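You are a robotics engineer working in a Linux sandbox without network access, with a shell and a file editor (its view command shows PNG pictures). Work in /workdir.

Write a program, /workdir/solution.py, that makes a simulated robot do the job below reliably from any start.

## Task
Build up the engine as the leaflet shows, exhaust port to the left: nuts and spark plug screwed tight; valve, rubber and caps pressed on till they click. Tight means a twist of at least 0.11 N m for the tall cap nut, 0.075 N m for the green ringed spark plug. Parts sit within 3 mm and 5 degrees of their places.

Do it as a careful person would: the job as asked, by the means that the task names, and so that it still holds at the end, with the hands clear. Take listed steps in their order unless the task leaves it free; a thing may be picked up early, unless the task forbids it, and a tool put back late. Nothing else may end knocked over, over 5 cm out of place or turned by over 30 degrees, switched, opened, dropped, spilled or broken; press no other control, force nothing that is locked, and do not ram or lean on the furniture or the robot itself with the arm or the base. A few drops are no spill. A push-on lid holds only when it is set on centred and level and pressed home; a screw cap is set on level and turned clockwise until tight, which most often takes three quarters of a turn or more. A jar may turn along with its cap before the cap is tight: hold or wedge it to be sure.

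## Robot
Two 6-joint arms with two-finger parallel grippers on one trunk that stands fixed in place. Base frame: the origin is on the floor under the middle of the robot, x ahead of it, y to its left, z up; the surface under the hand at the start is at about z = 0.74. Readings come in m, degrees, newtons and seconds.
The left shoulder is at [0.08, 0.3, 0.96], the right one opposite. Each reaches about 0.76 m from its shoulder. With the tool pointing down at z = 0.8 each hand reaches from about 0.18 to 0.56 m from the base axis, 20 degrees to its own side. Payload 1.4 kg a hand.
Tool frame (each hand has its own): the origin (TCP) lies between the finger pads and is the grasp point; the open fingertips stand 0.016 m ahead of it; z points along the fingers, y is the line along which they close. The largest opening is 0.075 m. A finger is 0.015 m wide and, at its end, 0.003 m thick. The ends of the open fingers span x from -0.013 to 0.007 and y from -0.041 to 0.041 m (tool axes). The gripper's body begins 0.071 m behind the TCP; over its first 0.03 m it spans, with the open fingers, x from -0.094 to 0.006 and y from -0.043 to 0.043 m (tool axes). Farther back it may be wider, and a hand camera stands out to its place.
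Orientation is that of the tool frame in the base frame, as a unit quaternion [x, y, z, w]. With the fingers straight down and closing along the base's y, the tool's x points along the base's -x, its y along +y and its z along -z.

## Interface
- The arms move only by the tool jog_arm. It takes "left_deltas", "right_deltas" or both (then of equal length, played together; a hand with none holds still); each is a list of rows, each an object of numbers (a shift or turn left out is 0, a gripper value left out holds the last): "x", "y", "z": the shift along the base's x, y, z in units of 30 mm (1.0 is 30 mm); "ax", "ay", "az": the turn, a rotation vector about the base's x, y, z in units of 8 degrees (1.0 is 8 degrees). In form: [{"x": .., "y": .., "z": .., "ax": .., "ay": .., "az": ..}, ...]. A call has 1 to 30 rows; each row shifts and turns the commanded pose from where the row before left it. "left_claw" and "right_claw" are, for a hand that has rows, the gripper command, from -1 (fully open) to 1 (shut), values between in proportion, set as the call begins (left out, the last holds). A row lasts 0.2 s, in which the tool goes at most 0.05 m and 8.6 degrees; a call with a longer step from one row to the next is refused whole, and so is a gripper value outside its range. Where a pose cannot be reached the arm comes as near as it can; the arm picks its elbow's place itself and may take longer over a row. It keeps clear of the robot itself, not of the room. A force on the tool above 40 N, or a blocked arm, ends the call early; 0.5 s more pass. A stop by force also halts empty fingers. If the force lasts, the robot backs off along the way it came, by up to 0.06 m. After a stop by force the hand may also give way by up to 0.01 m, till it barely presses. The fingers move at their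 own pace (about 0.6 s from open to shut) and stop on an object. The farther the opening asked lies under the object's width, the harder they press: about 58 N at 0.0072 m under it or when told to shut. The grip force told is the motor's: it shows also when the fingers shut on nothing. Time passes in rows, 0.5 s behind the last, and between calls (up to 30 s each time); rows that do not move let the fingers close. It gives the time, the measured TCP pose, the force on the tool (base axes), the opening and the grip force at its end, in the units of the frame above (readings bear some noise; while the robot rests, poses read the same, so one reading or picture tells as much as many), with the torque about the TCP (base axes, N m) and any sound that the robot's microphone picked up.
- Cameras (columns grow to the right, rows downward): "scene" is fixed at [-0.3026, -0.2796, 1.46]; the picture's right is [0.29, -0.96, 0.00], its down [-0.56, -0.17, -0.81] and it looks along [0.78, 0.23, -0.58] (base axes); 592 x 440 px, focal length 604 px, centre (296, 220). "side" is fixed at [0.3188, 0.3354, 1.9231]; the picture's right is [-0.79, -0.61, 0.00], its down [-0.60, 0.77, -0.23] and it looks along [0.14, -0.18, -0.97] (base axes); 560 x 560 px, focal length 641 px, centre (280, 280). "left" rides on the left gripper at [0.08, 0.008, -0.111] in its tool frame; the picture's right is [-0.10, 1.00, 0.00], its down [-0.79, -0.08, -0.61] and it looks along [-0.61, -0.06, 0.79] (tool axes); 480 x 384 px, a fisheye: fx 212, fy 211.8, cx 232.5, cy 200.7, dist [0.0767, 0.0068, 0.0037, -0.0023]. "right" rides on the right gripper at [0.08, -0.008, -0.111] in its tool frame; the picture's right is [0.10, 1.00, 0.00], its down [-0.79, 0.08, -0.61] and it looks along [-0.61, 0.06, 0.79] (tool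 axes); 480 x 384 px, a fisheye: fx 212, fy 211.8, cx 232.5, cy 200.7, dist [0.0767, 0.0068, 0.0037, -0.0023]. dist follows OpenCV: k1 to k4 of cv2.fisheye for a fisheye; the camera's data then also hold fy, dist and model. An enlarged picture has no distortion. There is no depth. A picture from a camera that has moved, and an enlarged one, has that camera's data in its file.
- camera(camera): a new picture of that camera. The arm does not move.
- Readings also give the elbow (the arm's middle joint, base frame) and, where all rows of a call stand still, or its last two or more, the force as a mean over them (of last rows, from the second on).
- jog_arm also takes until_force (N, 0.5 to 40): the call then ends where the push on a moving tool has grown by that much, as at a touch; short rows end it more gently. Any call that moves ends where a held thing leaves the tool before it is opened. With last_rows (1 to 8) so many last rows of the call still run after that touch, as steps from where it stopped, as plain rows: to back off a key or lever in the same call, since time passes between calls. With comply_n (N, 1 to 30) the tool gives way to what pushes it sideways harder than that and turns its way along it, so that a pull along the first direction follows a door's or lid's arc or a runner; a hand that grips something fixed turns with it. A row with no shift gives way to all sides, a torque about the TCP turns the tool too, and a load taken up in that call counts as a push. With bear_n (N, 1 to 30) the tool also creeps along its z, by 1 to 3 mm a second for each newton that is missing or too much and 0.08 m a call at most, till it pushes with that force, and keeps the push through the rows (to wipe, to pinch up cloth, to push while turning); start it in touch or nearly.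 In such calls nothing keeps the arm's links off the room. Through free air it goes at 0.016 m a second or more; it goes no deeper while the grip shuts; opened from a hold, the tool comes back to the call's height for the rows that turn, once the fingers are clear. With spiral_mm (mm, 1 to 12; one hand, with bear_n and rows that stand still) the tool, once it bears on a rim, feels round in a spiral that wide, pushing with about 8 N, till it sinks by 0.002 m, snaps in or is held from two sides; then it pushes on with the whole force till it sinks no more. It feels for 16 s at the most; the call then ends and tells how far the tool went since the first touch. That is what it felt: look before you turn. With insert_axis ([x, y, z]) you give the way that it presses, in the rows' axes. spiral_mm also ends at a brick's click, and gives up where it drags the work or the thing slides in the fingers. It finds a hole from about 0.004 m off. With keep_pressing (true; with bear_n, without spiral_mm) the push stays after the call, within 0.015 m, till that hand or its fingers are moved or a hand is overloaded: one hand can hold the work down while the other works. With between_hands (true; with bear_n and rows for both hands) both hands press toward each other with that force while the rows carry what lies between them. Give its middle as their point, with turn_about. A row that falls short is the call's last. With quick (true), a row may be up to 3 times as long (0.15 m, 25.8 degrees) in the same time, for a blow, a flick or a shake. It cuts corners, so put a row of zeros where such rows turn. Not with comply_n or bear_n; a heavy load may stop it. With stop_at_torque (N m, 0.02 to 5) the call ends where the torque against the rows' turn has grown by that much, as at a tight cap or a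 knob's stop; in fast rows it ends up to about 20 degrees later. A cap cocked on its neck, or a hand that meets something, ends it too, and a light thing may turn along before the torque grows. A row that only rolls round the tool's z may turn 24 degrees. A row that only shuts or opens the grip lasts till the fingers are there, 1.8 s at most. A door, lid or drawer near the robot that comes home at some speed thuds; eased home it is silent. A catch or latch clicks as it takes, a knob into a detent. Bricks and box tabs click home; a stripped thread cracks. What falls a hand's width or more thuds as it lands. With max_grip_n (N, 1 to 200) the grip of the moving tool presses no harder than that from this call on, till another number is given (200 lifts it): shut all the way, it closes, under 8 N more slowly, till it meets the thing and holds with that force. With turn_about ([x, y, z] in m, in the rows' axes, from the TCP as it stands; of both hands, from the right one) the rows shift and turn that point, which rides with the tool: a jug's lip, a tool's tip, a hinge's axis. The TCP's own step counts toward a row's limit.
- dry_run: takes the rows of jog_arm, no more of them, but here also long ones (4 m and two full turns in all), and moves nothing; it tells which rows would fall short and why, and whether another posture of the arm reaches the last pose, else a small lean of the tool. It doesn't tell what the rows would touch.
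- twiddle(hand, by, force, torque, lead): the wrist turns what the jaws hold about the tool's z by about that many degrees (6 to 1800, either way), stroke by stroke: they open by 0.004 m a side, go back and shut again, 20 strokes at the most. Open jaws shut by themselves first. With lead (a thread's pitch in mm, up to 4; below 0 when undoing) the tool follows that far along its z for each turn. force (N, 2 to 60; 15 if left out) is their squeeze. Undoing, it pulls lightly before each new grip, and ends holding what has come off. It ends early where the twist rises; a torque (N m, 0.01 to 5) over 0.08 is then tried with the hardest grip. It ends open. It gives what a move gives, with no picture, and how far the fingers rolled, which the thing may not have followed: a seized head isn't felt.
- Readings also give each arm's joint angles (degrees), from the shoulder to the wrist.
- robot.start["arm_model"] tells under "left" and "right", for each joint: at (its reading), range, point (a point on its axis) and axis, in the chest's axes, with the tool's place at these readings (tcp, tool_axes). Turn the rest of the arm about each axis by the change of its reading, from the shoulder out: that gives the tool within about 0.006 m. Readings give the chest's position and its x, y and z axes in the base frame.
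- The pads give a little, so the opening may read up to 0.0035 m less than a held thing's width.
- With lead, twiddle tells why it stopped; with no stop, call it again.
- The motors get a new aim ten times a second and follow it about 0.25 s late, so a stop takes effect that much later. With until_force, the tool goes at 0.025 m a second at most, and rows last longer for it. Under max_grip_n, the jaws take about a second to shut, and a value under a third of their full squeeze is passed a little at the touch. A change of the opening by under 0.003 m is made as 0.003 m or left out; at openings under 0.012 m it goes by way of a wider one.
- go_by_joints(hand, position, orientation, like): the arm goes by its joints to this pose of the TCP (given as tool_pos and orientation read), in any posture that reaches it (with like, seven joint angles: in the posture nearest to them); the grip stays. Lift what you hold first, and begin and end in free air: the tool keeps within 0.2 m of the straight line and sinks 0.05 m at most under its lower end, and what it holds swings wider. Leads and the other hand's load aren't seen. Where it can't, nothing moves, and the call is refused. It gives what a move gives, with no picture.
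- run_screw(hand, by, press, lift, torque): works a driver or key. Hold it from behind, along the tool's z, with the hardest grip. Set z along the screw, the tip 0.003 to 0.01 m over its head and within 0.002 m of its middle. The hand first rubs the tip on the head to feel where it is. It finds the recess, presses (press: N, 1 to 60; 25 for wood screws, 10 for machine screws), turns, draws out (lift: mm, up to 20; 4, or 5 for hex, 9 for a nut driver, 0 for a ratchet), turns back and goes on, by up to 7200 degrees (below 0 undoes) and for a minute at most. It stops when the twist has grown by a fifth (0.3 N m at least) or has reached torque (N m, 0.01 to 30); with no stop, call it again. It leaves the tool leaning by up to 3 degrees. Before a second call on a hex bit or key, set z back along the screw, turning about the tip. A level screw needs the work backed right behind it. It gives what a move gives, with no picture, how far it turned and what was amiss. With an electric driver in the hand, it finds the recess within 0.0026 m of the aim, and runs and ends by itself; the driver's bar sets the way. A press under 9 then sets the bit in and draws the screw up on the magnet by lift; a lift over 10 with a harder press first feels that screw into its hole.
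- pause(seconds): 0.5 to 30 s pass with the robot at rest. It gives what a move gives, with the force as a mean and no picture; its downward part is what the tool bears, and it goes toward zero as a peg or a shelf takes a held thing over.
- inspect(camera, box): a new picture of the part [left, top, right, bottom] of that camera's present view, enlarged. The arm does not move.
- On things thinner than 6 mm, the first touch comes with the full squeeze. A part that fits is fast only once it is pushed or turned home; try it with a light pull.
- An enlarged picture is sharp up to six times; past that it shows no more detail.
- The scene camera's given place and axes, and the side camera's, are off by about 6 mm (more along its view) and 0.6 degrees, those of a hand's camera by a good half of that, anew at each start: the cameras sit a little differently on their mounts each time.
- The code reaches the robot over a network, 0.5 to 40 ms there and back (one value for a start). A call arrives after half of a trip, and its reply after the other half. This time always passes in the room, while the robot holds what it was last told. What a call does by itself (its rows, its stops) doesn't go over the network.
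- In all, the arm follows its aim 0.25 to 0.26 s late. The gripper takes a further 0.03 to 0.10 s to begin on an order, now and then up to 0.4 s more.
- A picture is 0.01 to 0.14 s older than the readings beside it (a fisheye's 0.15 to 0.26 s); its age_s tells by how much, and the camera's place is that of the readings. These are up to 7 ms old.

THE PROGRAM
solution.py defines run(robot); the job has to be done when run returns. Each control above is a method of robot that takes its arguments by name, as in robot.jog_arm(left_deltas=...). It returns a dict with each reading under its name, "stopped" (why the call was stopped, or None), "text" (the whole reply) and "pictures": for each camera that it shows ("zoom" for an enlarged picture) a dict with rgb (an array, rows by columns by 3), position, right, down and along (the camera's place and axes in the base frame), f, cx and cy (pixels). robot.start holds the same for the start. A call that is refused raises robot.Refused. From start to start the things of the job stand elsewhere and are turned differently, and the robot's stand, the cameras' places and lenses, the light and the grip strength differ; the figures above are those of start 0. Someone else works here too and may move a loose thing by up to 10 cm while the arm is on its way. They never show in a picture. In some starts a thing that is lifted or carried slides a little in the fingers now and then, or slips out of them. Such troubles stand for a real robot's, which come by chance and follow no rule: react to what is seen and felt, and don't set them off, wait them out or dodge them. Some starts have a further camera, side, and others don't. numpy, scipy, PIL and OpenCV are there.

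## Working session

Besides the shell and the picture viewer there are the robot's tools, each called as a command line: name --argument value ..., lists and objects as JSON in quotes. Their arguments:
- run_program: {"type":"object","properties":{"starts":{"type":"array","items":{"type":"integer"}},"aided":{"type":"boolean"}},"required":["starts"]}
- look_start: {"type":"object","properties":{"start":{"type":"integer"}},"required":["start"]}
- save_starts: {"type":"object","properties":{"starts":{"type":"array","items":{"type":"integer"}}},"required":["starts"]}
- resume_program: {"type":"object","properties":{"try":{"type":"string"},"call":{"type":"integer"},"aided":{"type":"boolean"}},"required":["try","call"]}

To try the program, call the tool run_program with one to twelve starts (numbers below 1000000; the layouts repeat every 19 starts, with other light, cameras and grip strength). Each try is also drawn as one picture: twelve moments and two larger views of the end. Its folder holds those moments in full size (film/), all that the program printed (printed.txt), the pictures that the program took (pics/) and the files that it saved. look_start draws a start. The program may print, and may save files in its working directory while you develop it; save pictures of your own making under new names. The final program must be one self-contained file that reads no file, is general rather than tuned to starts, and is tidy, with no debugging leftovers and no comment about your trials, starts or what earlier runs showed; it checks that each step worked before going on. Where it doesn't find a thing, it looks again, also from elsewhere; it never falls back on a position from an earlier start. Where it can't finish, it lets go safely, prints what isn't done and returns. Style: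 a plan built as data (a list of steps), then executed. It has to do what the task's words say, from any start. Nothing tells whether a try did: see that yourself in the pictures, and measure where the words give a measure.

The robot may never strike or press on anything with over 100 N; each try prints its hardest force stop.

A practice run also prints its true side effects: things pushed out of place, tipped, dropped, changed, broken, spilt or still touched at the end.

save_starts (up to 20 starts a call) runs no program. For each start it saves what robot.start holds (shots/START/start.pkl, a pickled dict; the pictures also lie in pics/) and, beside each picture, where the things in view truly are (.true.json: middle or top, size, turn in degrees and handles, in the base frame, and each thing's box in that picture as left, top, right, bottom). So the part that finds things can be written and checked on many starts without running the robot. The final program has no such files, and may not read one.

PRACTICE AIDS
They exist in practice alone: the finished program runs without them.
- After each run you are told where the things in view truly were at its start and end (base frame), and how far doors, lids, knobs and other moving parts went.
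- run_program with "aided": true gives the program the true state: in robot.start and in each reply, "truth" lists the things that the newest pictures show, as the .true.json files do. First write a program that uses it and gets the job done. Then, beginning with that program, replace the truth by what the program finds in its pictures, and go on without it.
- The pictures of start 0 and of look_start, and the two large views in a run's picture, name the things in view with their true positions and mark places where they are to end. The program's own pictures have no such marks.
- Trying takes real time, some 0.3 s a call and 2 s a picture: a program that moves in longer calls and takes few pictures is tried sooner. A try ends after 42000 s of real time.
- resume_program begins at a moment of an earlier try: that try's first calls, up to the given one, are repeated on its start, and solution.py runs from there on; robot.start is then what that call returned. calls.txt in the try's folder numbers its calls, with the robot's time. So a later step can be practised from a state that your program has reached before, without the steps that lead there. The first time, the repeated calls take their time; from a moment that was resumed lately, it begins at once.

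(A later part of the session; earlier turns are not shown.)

```bash
cd /workdir; wc -l src/*.py; ls dev | tr '\n' ' '; ls runs | tail -5
```

```text
   278 src/a_geometry.py
   259 src/b_shapes.py
   274 src/c_vision.py
   154 src/d_linkage.py
   448 src/e_arm.py
   187 src/f_start.py
   320 src/g_parts.py
   263 src/gr_finder.py
    55 src/gs_survey.py
   272 src/h_skills.py
    22 src/i_plan.py
  2532 total
all28.sh an3.py an3b.py an3c.py an4.py an5.py an6.py build.py cal27.pkl cal28.pkl cal9.pkl calib1.py calib2.py calib3.py calib4.py calib5.py calib6.py eng_side.pkl engdef.py engp2.pkl exp1.py exp10.py exp11.py exp12.py exp13.py exp13_gasket.py exp14.py exp15.py exp16.py exp17.py exp18.py exp19.py exp2.py exp20.py exp21.py exp3.py exp4.py exp5.py exp6.py exp7.py exp8.py exp9.py exp_base.py grip1.py grip2.py grip3.py harness.py kin0.py lay9.py lib.py mock.py mont.py off.py par.sh parts1.py parts2.py parts3.py parts4.py parts5.py rec.py sub.py sur sv.py t1.py t10.py t11.py t12.py t13.py t14.py t15.py t16.py t17.py t18.py t19.py t2.py t20.py t21.py t22.py t23.py t24.py t25.py t26.py t27.py t28.py t29.py t3.py t30.py t31.py t32.py t33.py t34.py t35.py t36.py t37.py t38.py t39.py t4.py t40.py t41.py t42.py t43.py t44.py t45.py t5.py t6.py t7.py t8.py t9.py tri.py 049_start15
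049_start16
049_start17
049_start18
050_start12
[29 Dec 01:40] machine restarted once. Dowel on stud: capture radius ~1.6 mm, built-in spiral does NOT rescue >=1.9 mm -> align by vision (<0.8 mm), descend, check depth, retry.
dev/lay9.py: hard-coded layout 9 + plan() helper for physics tests. src/h_skills.py: take / line_up / insert.
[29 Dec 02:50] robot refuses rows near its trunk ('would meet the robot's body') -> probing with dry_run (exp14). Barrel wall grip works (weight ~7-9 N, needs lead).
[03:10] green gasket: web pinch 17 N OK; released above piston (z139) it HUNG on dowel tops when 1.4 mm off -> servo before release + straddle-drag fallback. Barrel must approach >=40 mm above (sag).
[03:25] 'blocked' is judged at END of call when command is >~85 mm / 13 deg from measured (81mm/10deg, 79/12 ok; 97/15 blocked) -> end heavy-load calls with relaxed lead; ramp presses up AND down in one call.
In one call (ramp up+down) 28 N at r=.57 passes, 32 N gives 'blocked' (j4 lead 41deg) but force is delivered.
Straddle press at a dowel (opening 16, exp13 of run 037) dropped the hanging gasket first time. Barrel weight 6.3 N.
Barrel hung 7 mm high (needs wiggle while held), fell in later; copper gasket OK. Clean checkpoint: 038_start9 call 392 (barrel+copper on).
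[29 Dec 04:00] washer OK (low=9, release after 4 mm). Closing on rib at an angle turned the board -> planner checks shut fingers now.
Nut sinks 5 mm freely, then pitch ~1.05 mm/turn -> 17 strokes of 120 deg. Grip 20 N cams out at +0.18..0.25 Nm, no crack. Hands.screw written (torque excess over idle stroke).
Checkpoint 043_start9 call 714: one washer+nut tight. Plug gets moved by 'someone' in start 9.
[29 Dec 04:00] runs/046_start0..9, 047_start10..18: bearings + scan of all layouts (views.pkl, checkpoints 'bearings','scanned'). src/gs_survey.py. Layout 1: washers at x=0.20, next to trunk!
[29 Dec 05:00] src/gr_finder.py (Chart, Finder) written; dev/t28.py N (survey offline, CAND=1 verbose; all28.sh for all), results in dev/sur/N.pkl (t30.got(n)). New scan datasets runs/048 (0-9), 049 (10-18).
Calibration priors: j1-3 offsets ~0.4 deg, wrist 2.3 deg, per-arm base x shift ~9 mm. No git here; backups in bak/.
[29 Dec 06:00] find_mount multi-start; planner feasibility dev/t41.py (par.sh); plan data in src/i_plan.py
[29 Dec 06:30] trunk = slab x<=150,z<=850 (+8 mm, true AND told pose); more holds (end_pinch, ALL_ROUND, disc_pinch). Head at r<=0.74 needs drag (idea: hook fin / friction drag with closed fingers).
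```

```bash
cd /workdir; cat src/a_geometry.py src/i_plan.py
```

```text
import collections
import itertools
import math

import cv2
import numpy as np
from scipy.spatial import ConvexHull
from scipy.spatial.transform import Rotation

cv2.setNumThreads(1)

MM = 1e-3
DEG = math.pi / 180
TABLE = 0.74
X, Y, Z = np.eye(3)


class Trouble(Exception):
    """A step did not come out as it should."""


# ---------------------------------------------------------------- geometry

def unit(v):
    return v / np.maximum(np.linalg.norm(v, axis=-1, keepdims=True), 1e-12)


def norm(v):
    return float(np.linalg.norm(v))


def wrap(angle, period=2 * math.pi):
    return (angle + period / 2) % period - period / 2


def rot(vector):
    return cv2.Rodrigues(np.asarray(vector, float))[0]


def rotvec(matrix):
    return Rotation.from_matrix(matrix).as_rotvec()


def pose(position=(0, 0, 0), matrix=None):
    T = np.eye(4)
    T[:3, 3] = position
    if matrix is not None:
        T[:3, :3] = matrix
    return T


def turn(axis, angle):
    return pose(matrix=rot(np.asarray(axis, float) * angle))


def inv(T):
    return pose(-T[:3, :3].T @ T[:3, 3], T[:3, :3].T)


def apply(T, points):
    return np.asarray(points, float) @ T[:3, :3].T + T[:3, 3]


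def shifted(T, by):
    return pose(T[:3, 3] + by, T[:3, :3])


def about(point, matrix):
    """The motion that turns everything round a point."""
    return pose(point - matrix @ point, matrix)


def nudge(T, step):
    """T moved by a shift and a turn given in its own axes."""
    return T @ pose(step[:3], rot(step[3:]))


def between(A, B):
    """The step, in A's axes, that nudges A to B."""
    D = inv(A) @ B
    return np.r_[D[:3, 3], rotvec(D[:3, :3])]


def gap(A, B):
    """The shift and the turn from A to B, in base axes."""
    return np.r_[B[:3, 3] - A[:3, 3], rotvec(B[:3, :3] @ A[:3, :3].T)]


def blend(A, B, share):
    step = gap(A, B) * share
    return pose(A[:3, 3] + step[:3], rot(step[3:]) @ A[:3, :3])


def swing(a, b):
    """The least turn that takes direction a to direction b."""
    axis = np.cross(a, b)
    return rot(unit(axis) * math.atan2(norm(axis), float(np.dot(a, b))))


def angle(a, b):
    return math.atan2(norm(np.cross(a, b)), float(np.dot(a, b)))


def heading(v):
    return math.atan2(v[1], v[0])


def compass(yaw):
    return np.array([math.cos(yaw), math.sin(yaw), 0.0])


def polygon(radius, corners, phase=0.0):
    a = phase + np.arange(corners) * 2 * math.pi / corners
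    return radius * np.c_[np.cos(a), np.sin(a)]


def rounded(width, depth, radius, steps=4):
    """The outline of a rectangle with round corners."""
    points = []
    for k, (sx, sy) in enumerate([(1, 1), (-1, 1), (-1, -1), (1, -1)]):
        a = (k + np.linspace(0, 1, steps + 1 if radius else 1)) * math.pi / 2
        points.append(np.c_[sx * (width / 2 - radius) + radius * np.cos(a),
                            sy * (depth / 2 - radius) + radius * np.sin(a)])
    return np.vstack(points)


def level(outline, z):
    return np.c_[outline, np.full(len(outline), float(z))]


def at(x=0.0, y=0.0, z=0.0, axis=Z):
    """A place in a shape (mm), with its z along the given axis."""
    return pose((x, y, z), swing(Z, np.asarray(axis, float)))


HERE = at()


class Shape:
    """A rigid thing, drawn in mm: its sharp edges, its round flanks and convex solids with colours."""

    def __init__(self, spacing):
        self.spacing = spacing
        self.edge_list, self.flank_list, self.hulls, self.colours = [], [], [], []
        self.bore, self.floors = 0.0, []

    def count(self, length, least=1):
        return max(least, round(length / self.spacing))

    def line(self, a, b, place=HERE):
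        a, b = apply(place, [a, b])
        n = self.count(norm(b - a))
        share = (np.arange(n)[:, None] + 0.5) / n
        self.edge_list.append(np.c_[(a + share * (b - a)) * MM, np.tile(unit(b - a), (n, 1))])

    def loop(self, outline, z, place=HERE):
        points = level(outline, z)
        for a, b in zip(points, np.roll(points, -1, 0)):
            self.line(a, b, place)

    def ring(self, radius, z, place=HERE):
        circle = polygon(1.0, self.count(2 * math.pi * radius, 12), 0.1)
        along = level(circle @ [[0, 1], [-1, 0]], 0) @ place[:3, :3].T
        self.edge_list.append(np.c_[apply(place, level(circle * radius, z)) * MM, along])

    def flank(self, low, high, place=HERE):
        """The outline of a cone between two (radius, z) pairs; it depends on the viewpoint."""
        n = self.count(abs(high[1] - low[1]))
        share = (np.arange(n) + 0.5) / n
        radius, z = (low[k] + share * (high[k] - low[k]) for k in (0, 1))
        slope = (high[0] - low[0]) / (high[1] - low[1])
        self.flank_list.append(np.c_[apply(place, np.outer(z, Z)) * MM, np.tile(place[:3, 2], (n, 1)),
                                     radius * MM, np.full(n, slope)])

    def solid(self, points, colour, place=HERE):
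        self.hulls.append(apply(place, points) * MM)
        self.colours.append(colour)

    def box(self, low, high, colour, place=HERE):
        self.solid(list(itertools.product(*zip(low, high))), colour, place)

    def plank(self, width, depth, low, high, colour, place=HERE):
        """A block on which other things may rest."""
        self.prism(rounded(width, depth, 0), low, high, colour, place)
        self.floors.append(np.array([*place[:2, 3], width / 2, depth / 2, high]) * MM)

    def lathe(self, profile, colour, place=HERE, rings=None):
        """A convex turned piece through (radius, z) pairs."""
        for k, (radius, z) in enumerate(profile):
            if rings is None or k in rings:
                self.ring(radius, z, place)
        for low, high in zip(profile, profile[1:]):
            if abs(high[1] - low[1]) > 2.2:
                self.flank(low, high, place)
        self.solid(np.vstack([level(polygon(r, 16), z) for r, z in profile]), colour, place)

    def prism(self, outline, low, high, colour, place=HERE, loops=(0, 1), uprights=True):
        for k in loops:
            self.loop(outline, (low, high)[k], place)
        if uprights:
            for x, y in outline:
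                self.line((x, y, low), (x, y, high), place)
        self.solid(np.vstack([level(outline, low), level(outline, high)]), colour, place)

    def slab(self, width, depth, radius, low, high, colour, place=HERE, loops=(0, 1)):
        """A block with round upright corners."""
        self.prism(rounded(width, depth, radius), low, high, colour, place, loops, uprights=False)
        if high - low > 4:
            for x, y in rounded(width - 2 * radius, depth - 2 * radius, 0):
                self.flank((radius, low), (radius, high), place @ at(x, y))

    def finish(self):
        self.edges = np.vstack(self.edge_list + [np.zeros((0, 6))])
        self.flanks = np.vstack(self.flank_list + [np.zeros((0, 8))])
        faces = []
        for points in self.hulls:
            planes = ConvexHull(points).equations
            faces.append(planes[np.unique(planes.round(4) + 0.0, axis=0, return_index=True)[1]])
        self.planes = np.vstack(faces).astype(np.float32)
        self.first = np.cumsum([0] + [len(f) for f in faces[:-1]])
        self.corners = np.vstack(self.hulls)
        self.low, self.high = self.corners.min(0), self.corners.max(0)
        self.middle = (self.low + self.high) / 2
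        skin = np.vstack([self.corners, self.edges[:, :3]])
        skin = skin[np.unique(np.round(skin / self.spacing / (3 * MM)), axis=0, return_index=True)[1]]
        self.skin = np.c_[skin, np.zeros(len(skin))]
        self.radius = float(np.linalg.norm(self.corners - self.middle, axis=1).max())
        return self

    def outline(self, eye):
        """Points and directions of all edges that may show from the eye, and which of them exist."""
        centre, axis = self.flanks[:, :3], self.flanks[:, 3:6]
        radius, slope = self.flanks[:, 6:7], self.flanks[:, 7:8]
        up = np.sum((eye - centre) * axis, 1, keepdims=True)
        out = eye - centre - up * axis
        far = np.linalg.norm(out, axis=1, keepdims=True) + 1e-9
        cosine = (radius + slope * up) / far
        exists = np.abs(cosine[:, 0]) < 0.97
        sine = np.sqrt(1 - np.minimum(cosine ** 2, 1))
        radial = [cosine * out / far + sign * sine * np.cross(axis, out / far) for sign in (1, -1)]
        points = np.vstack([self.edges[:, :3]] + [centre + radius * r for r in radial])
        along = np.vstack([self.edges[:, 3:]] + [unit(axis + slope * r) for r in radial])
        return points, along, np.r_[np.ones(len(self.edges), bool), exists, exists]

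    def entry(self, eye, points, grow):
        """For each ray from the eye to a point and each solid: the share of the way at which it enters."""
        start = self.planes[:, :3] @ eye.astype(np.float32) + self.planes[:, 3] - np.float32(grow)
        rate = self.planes[:, :3] @ (points - eye).T.astype(np.float32)
        rate[np.abs(rate) < 1e-9] = 1e-9
        share = -start[:, None] / rate
        enter = np.maximum.reduceat(np.where(rate < 0, share, np.float32(0)), self.first)
        leave = np.minimum.reduceat(np.where(rate > 0, share, np.float32(1e9)), self.first)
        return np.where(enter < leave, enter, np.inf)

    def hides(self, eye, points, grow):
        way = points - eye
        share = np.clip(way @ (self.middle - eye) / np.sum(way * way, 1), 0, 1)
        near = np.linalg.norm(eye + share[:, None] * way - self.middle, axis=1) < self.radius + 2 * max(grow, 0)
        hidden = np.zeros(len(points), bool)
        if near.any():
            hidden[near] = self.entry(eye, points[near], grow).min(0) < 1
        return hidden

    def distance(self, points):
        """About how far each point is outside the shape; below zero inside it."""
        heights = self.planes[:, :3] @ points.T.astype(np.float32) + self.planes[:, 3:]
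        outside = np.maximum.reduceat(heights, self.first).min(0)
        return np.maximum(outside, self.bore * MM - np.hypot(*points[:, :2].T)) if self.bore else outside

    def gap(self, points, radii):
        """The least gap to a set of balls; gaps over 4 cm are only rough."""
        far = np.linalg.norm(points - np.clip(points, self.low, self.high), axis=1) - radii
        near = far < 0.04
        if near.any():
            far[near] = np.maximum(self.distance(points[near]) - radii[near], np.where(far[near] > 0, far[near], -1))
        return float(far.min())




# ---------------------------------------------------------------- the plan

# Each step puts a part on its seat, given in the frame of the part that bears it. The heights are in mm over
# the seat: where the part begins to enter, and how low the fingers take it.
Step = collections.namedtuple("Step", "kind bearer seat mouth low finish")

PLAN = [
    Step(OIL_CAP, None, at(140, -12, 77.8), 10.2, 0, "press"),
    Step(VALVE, None, at(86, 0, 62), 26, 0, "press"),
    Step(RUBBER, VALVE, at(0, 0, 34), 10, 0, "press"),
    *[Step(DOWEL, None, at(x, y, 87), STUD_TOP - 87, 6, "slide") for x, y in STUDS[:2]],
    Step(BASE_GASKET, None, at(0, 0, DECK), STUD_TOP - DECK, 48, "drop"),
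    Step(BARREL, None, at(0, 0, 83.5), STUD_TOP - 93.5, 0, "bed"),
    Step(HEAD_GASKET, None, at(0, 0, 157.5), STUD_TOP - 157.5, 6, "drop"),
    Step(HEAD, None, at(0, 0, 159), STUD_TOP - 159, 0, "bed"),
    *[Step(WASHER, None, at(x, y, 171), STUD_TOP - 171, 9.5, "drop") for x, y in STUDS],
    *[Step(NUT, None, at(x, y, 173.5), STUD_TOP - 173.5, 2, "screw") for x, y in STUDS],
    Step(PLUG, HEAD, at(0, 0, 0), 12, 3, "screw"),
    Step(PLUG_CAP, PLUG, at(0, 0, 35), 34, 0, "press"),
]
```

```bash
cd /workdir; cat src/b_shapes.py
```

```text
# ---------------------------------------------------------------- the things (mm)

STUDS = [(29, 29), (-29, -29), (29, -29), (-29, 29)]
DECK, STUD_TOP = 92.0, 184.2


def engine_shape():
    s = Shape(2.5)
    s.plank(269.5, 149.3, 0, 5.6, "red", at(55.1))
    for x, y in itertools.product((-69, 179.2), (-64, 64)):
        s.prism(polygon(5.5, 6), 5.6, 10.1, "grey", at(x, y), loops=(1,), uprights=False)
    s.slab(86.2, 86.2, 12, 84, DECK, "grey", loops=(1,))
    s.box((-39, -39, 10), (39, 39, 84), "grey")
    s.ring(26.6, DECK)
    for x, y in STUDS:
        s.lathe([(3.2, DECK), (3.2, 167.7)], "black", at(x, y), rings=(1,))
        s.lathe([(3.35, 167.7), (3.35, STUD_TOP)], "grey", at(x, y), rings=(1,))
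    for x, y in STUDS[:2]:
        s.ring(5.65, DECK, at(x, y))
    s.lathe([(21.1, 96), (21.1, 130.5), (19.6, 132.2)], "grey", rings=(1, 2))
    for z in (128, 126.4, 124.4, 122.7):
        s.ring(21.1, z)
    s.slab(48, 52.1, 6, 72, 86.2, "grey", at(86), loops=())
    s.loop(rounded(48, 52.1, 6), 88, at(86))
    s.loop(rounded(28.4, 36.5, 0), 88, at(86))
    s.loop(rounded(26.8, 34.8, 0), 87, at(86))
    s.lathe([(13.45, 78), (13.45, 86.2)], "grey", at(140, -12), rings=())
    s.ring(13.45, 88, at(140, -12))
    s.ring(8.15, 87.7, at(140, -12))
    s.lathe([(34.3, -32.3), (34.3, 32.3)], "grey", at(124.1, 0, 45.7, Y))
    s.lathe([(34.9, 43.4), (34.9, 51.9), (29, 58)], "black", at(0, 0, 42.9, -Y))
    s.solid(np.vstack([level(polygon(22, 12), z) for z in (32, 50)]), "black", at(124.1, 0, 45.7, -Y))
    s.box((0, -31, 10), (130, 31, 72), "grey")
    s.box((-40, -39, 10), (100, -31, 62), "grey")
    s.solid(np.vstack([level(polygon(33, 12), z) for z in (32, 41)]), "grey", at(124.1, 0, 45.7, -Y))
    for x in (-49, 167):
        s.box((x - 14, -34, 6), (x + 14, 24, 36), "grey")
    return s.finish()


def stud_tips_shape():
    s = Shape(0.8)
    for x, y in STUDS:
        s.lathe([(3.35, 170), (3.35, STUD_TOP)], "grey", at(x, y), rings=(1,))
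    return s.finish()


def hexagon(across):
    return polygon(across / math.sqrt(3), 6)


def oil_cap_shape():
    s = Shape(1.0)
    s.lathe([(6.8, 0), (8, 1.2), (8, 10.2)], "yellow")
    s.ring(8.05, 6.3)
    s.ring(8.05, 3.7)
    s.lathe([(13, 10.2), (13, 22.2), (11, 24.2)], "yellow")
    return s.finish()


def valve_shape():
    s = Shape(1.5)
    tip, neck = level(rounded(4, 32, 0), 0), level(rounded(26, 34, 0), 22)
    s.solid(np.vstack([tip, neck, neck + 4 * Z]), "black")
    s.loop(tip[:, :2], 0)
    for low, high in zip(tip, neck):
        s.line(low, high)
    s.slab(44, 48, 6, 26, 34, "grey")
    s.lathe([(13, 34), (13, 43), (12, 44)], "grey")
    s.ring(8.9, 44)
    return s.finish()


def rubber_shape():
    s = Shape(1.2)
    s.lathe([(18, 0), (18, 29), (17, 30)], "black")
    s.lathe([(18.35, 18), (18.35, 25.2)], "grey")
    s.ring(13.3, 30)
    s.ring(14, 0)
    return s.finish()


def dowel_shape():
    s = Shape(0.8)
    s.lathe([(4.3, 0), (5, 0.5), (5, 15.5), (4.3, 16)], "grey")
    s.ring(3.65, 0)
    s.ring(3.65, 16)
    return s.finish()


def gasket_shape(width, bore, hole, colour):
    s = Shape(2.0)
    s.slab(width, width, 12, 0, 1.5, colour)
    for z in (0, 1.5):
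        s.ring(bore, z)
        for x, y in STUDS:
            s.ring(hole, z, at(x, y))
    s.bore = bore
    return s.finish()


def barrel_shape():
    s = Shape(2.5)
    s.lathe([(25.5, 0), (25.5, 10)], "black", rings=(0,))
    for z in np.linspace(10, 71, 7):
        s.slab(94, 94, 12, z, z + 3, "black")
    s.slab(76, 76, 12, 10, 73, "black", loops=())
    s.prism(rounded(76, 76, 12), 73, 74.1, "grey", loops=(1,), uprights=False)
    s.ring(21.2, 74.1)
    for x, y in STUDS:
        s.ring(5.25, 74.1, at(x, y))
    s.lathe([(15, 38), (15, 68)], "grey", at(0, 0, 38, -X), rings=(1,))
    s.ring(11.4, 68, at(0, 0, 38, -X))
    s.bore = 21.2
    return s.finish()


def head_shape():
    s = Shape(2.0)
    s.slab(94, 94, 12, 0, 12, "grey")
    s.ring(7.6, 12)
    for x, y in STUDS:
        s.ring(4.4, 12, at(x, y))
    sideways = pose(matrix=np.c_[Y, Z, X])
    for side in (1, -1):
        for x, end, top in ((15.1, 46, 14.7), (43, 40, 12.9)):
            outline = np.array([(-end, 12), (end, 12), (end, 18.7), (top, 32), (-top, 32), (-end, 18.7)])
            s.prism(outline, side * x - 1.5, side * x + 1.5, "grey", sideways)
        s.prism(np.array([(17, 12), (46, 12), (46, 18.7), (17, 30.6)]) * [side, 1], -1.5, 1.5, "grey", sideways)
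    return s.finish()


def washer_shape():
    s = Shape(0.8)
    s.lathe([(8, 0), (8, 2.5)], "yellow")
    s.ring(3.9, 0)
    s.ring(3.9, 2.5)
    return s.finish()


def nut_shape():
    s = Shape(0.8)
    s.prism(hexagon(13), 0, 24.8, "grey")
    s.solid(np.vstack([level(hexagon(13), 24.8), level(hexagon(11), 26)]), "grey")
    s.loop(hexagon(11), 26)
    s.ring(4.4, 0)
    return s.finish()


def plug_shape():
    s = Shape(1.0)
    s.lathe([(5.5, 0), (6.8, 1), (6.8, 12)], "black", rings=(0, 2))
    s.lathe([(10, 12), (10, 20)], "grey")
    s.prism(hexagon(20.6), 20, 29.2, "grey")
    s.lathe([(6, 29.2), (6, 60.4), (5, 61.9)], "grey")
    s.lathe([(3, 61.9), (3, 69.3)], "grey")
    for z in (33.9, 35, 36.4, 37.5):
        s.ring(6.05, z)
    return s.finish()


def plug_cap_shape():
    s = Shape(1.0)
    s.lathe([(10.5, 0), (10.5, 36), (7, 46)], "scarlet", rings=(0, 2))
    s.ring(7.8, 0)
    return s.finish()


WASHER_RIBS = [(x, -27) for x in (-75, -25, 25, 75)]
PEGS = [(x, 15) for x in (-75, -25, 25, 75)] + [(-120, 0), (120, 0)]


def board_shape():
    s = Shape(2.5)
    s.plank(279.5, 99.5, 0, 8, "wood")
    for x, y in PEGS:
        s.lathe([(3, 8), (3, 14)], "wood", at(x, y))
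    for x, y in WASHER_RIBS:
        s.plank(6, 24, 8, 15, "wood", at(x, y))
    return s.finish()


def rack_shape():
    s = Shape(2.5)
    s.plank(220, 60, 0, 4, "wood")
    for y in (-18, 18):
        s.plank(220, 8, 4, 14, "wood", at(0, y))
    return s.finish()


def block_shape():
    s = Shape(3.0)
    s.plank(140, 140, 0, 28, "wood")
    s.loop(rounded(27.8, 35.8, 0), 28, at(0, 35))
    s.ring(7.45, 28, at(-45, -35))
    s.ring(8.45, 28, at(45, -35))
    return s.finish()


def leaflet_shape():
    s = Shape(6.0)
    face = pose((0, 0, 6.5), rot(X * 60 * DEG)) @ at(0, 150)
    s.prism(rounded(420, 300, 0), -3, 0, "paper", face, loops=(1,), uprights=False)
    s.solid([(x, y, z) for x in (-210, 210) for y, z in ((3, 0), (185, 0), (185, 10), (130, 220))], "paper")
    return s.finish()


# Along a finger: z, the x of its sloping edge, and the y of its inner and outer faces.
FINGER = np.array([(16, -5.5, -0.1, 2.8), (-10.8, -29.7, 0.7, 7.5), (-28, -45.5, 1.8, 14.7), (-40, -62, 2.6, 19.7),
                   (-46, -77, 3.0, 22.2), (-50, -96, 3.0, 24), (-59, -96, 3.0, 25)])
FINGER_EDGE = 5.5


def finger_shape(side):
    s = Shape(2.0)
    cuts = np.array([[(FINGER_EDGE, side * outer, z), (FINGER_EDGE, side * inner, z), (x, side * inner, z),
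                      (x, side * min(outer, 15), z)] for z, x, inner, outer in FINGER])
    for k in range(len(cuts) - 1):
        s.solid(np.vstack(cuts[k:k + 2]), "black")
        for a, b in zip(cuts[k, :3], cuts[k + 1, :3]):
            if k < 3:
                s.line(a, b)
    s.line(cuts[0, 0], cuts[0, 1])
    s.line(cuts[0, 1], cuts[0, 2])
    s.box((-96, -side * 30, -68), (6, side * 25, -59), "black")
    return s.finish()


def palm_shape():
    s = Shape(3.0)
    s.box((-95, -44, -86), (6, 44, -66), "black")
    s.solid(np.vstack([level(polygon(32, 12), z) for z in (-86, -200)]), "black", at(-43.5))
    return s.finish()


def camera_shape():
    s = Shape(3.0)
    s.box((-20, -12, -132), (100, 12, -112), "black")
    return s.finish()


def finger_balls():
    """Balls (x, y, z, radius) that cover the finger on the +y side; they are finest at the tip."""
    balls = []
    for z in (16, 13, 10, 6, 2, -3, -9, -16, -24, -33, -42, -50, -60):
        far, inner, outer = (np.interp(-z, -FINGER[:, 0], FINGER[:, k]) for k in (1, 2, 3))
        radius = min((outer - inner) / 2, (16 - z) / 8)
        for x in np.linspace(FINGER_EDGE - radius, far + radius, 2 + round((FINGER_EDGE - far) / (4 + 2 * radius))):
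            balls += [(x, y, z, radius) for y in {round(inner + radius, 1), round(outer - radius, 1)}]
    return np.array(balls) * MM


FINGER_BALLS = finger_balls()
PALM_BALLS = np.array([(x, y, -74, 14) for x in (-84, -64, -44, -24, -4) for y in (-32, -11, 11, 32)]
                      + [(-43.5, 0, z, 32) for z in (-100, -125, -150, -175)] + [(-80, 0, -95, 18)]
                      + [(x, 0, -124, 10) for x in (0, 18, 36, 54, 70)] + [(88, 0, -121, 21)]) * MM
FINGERS, PALM, CAMERA = {side: finger_shape(side) for side in (1, -1)}, palm_shape(), camera_shape()
```

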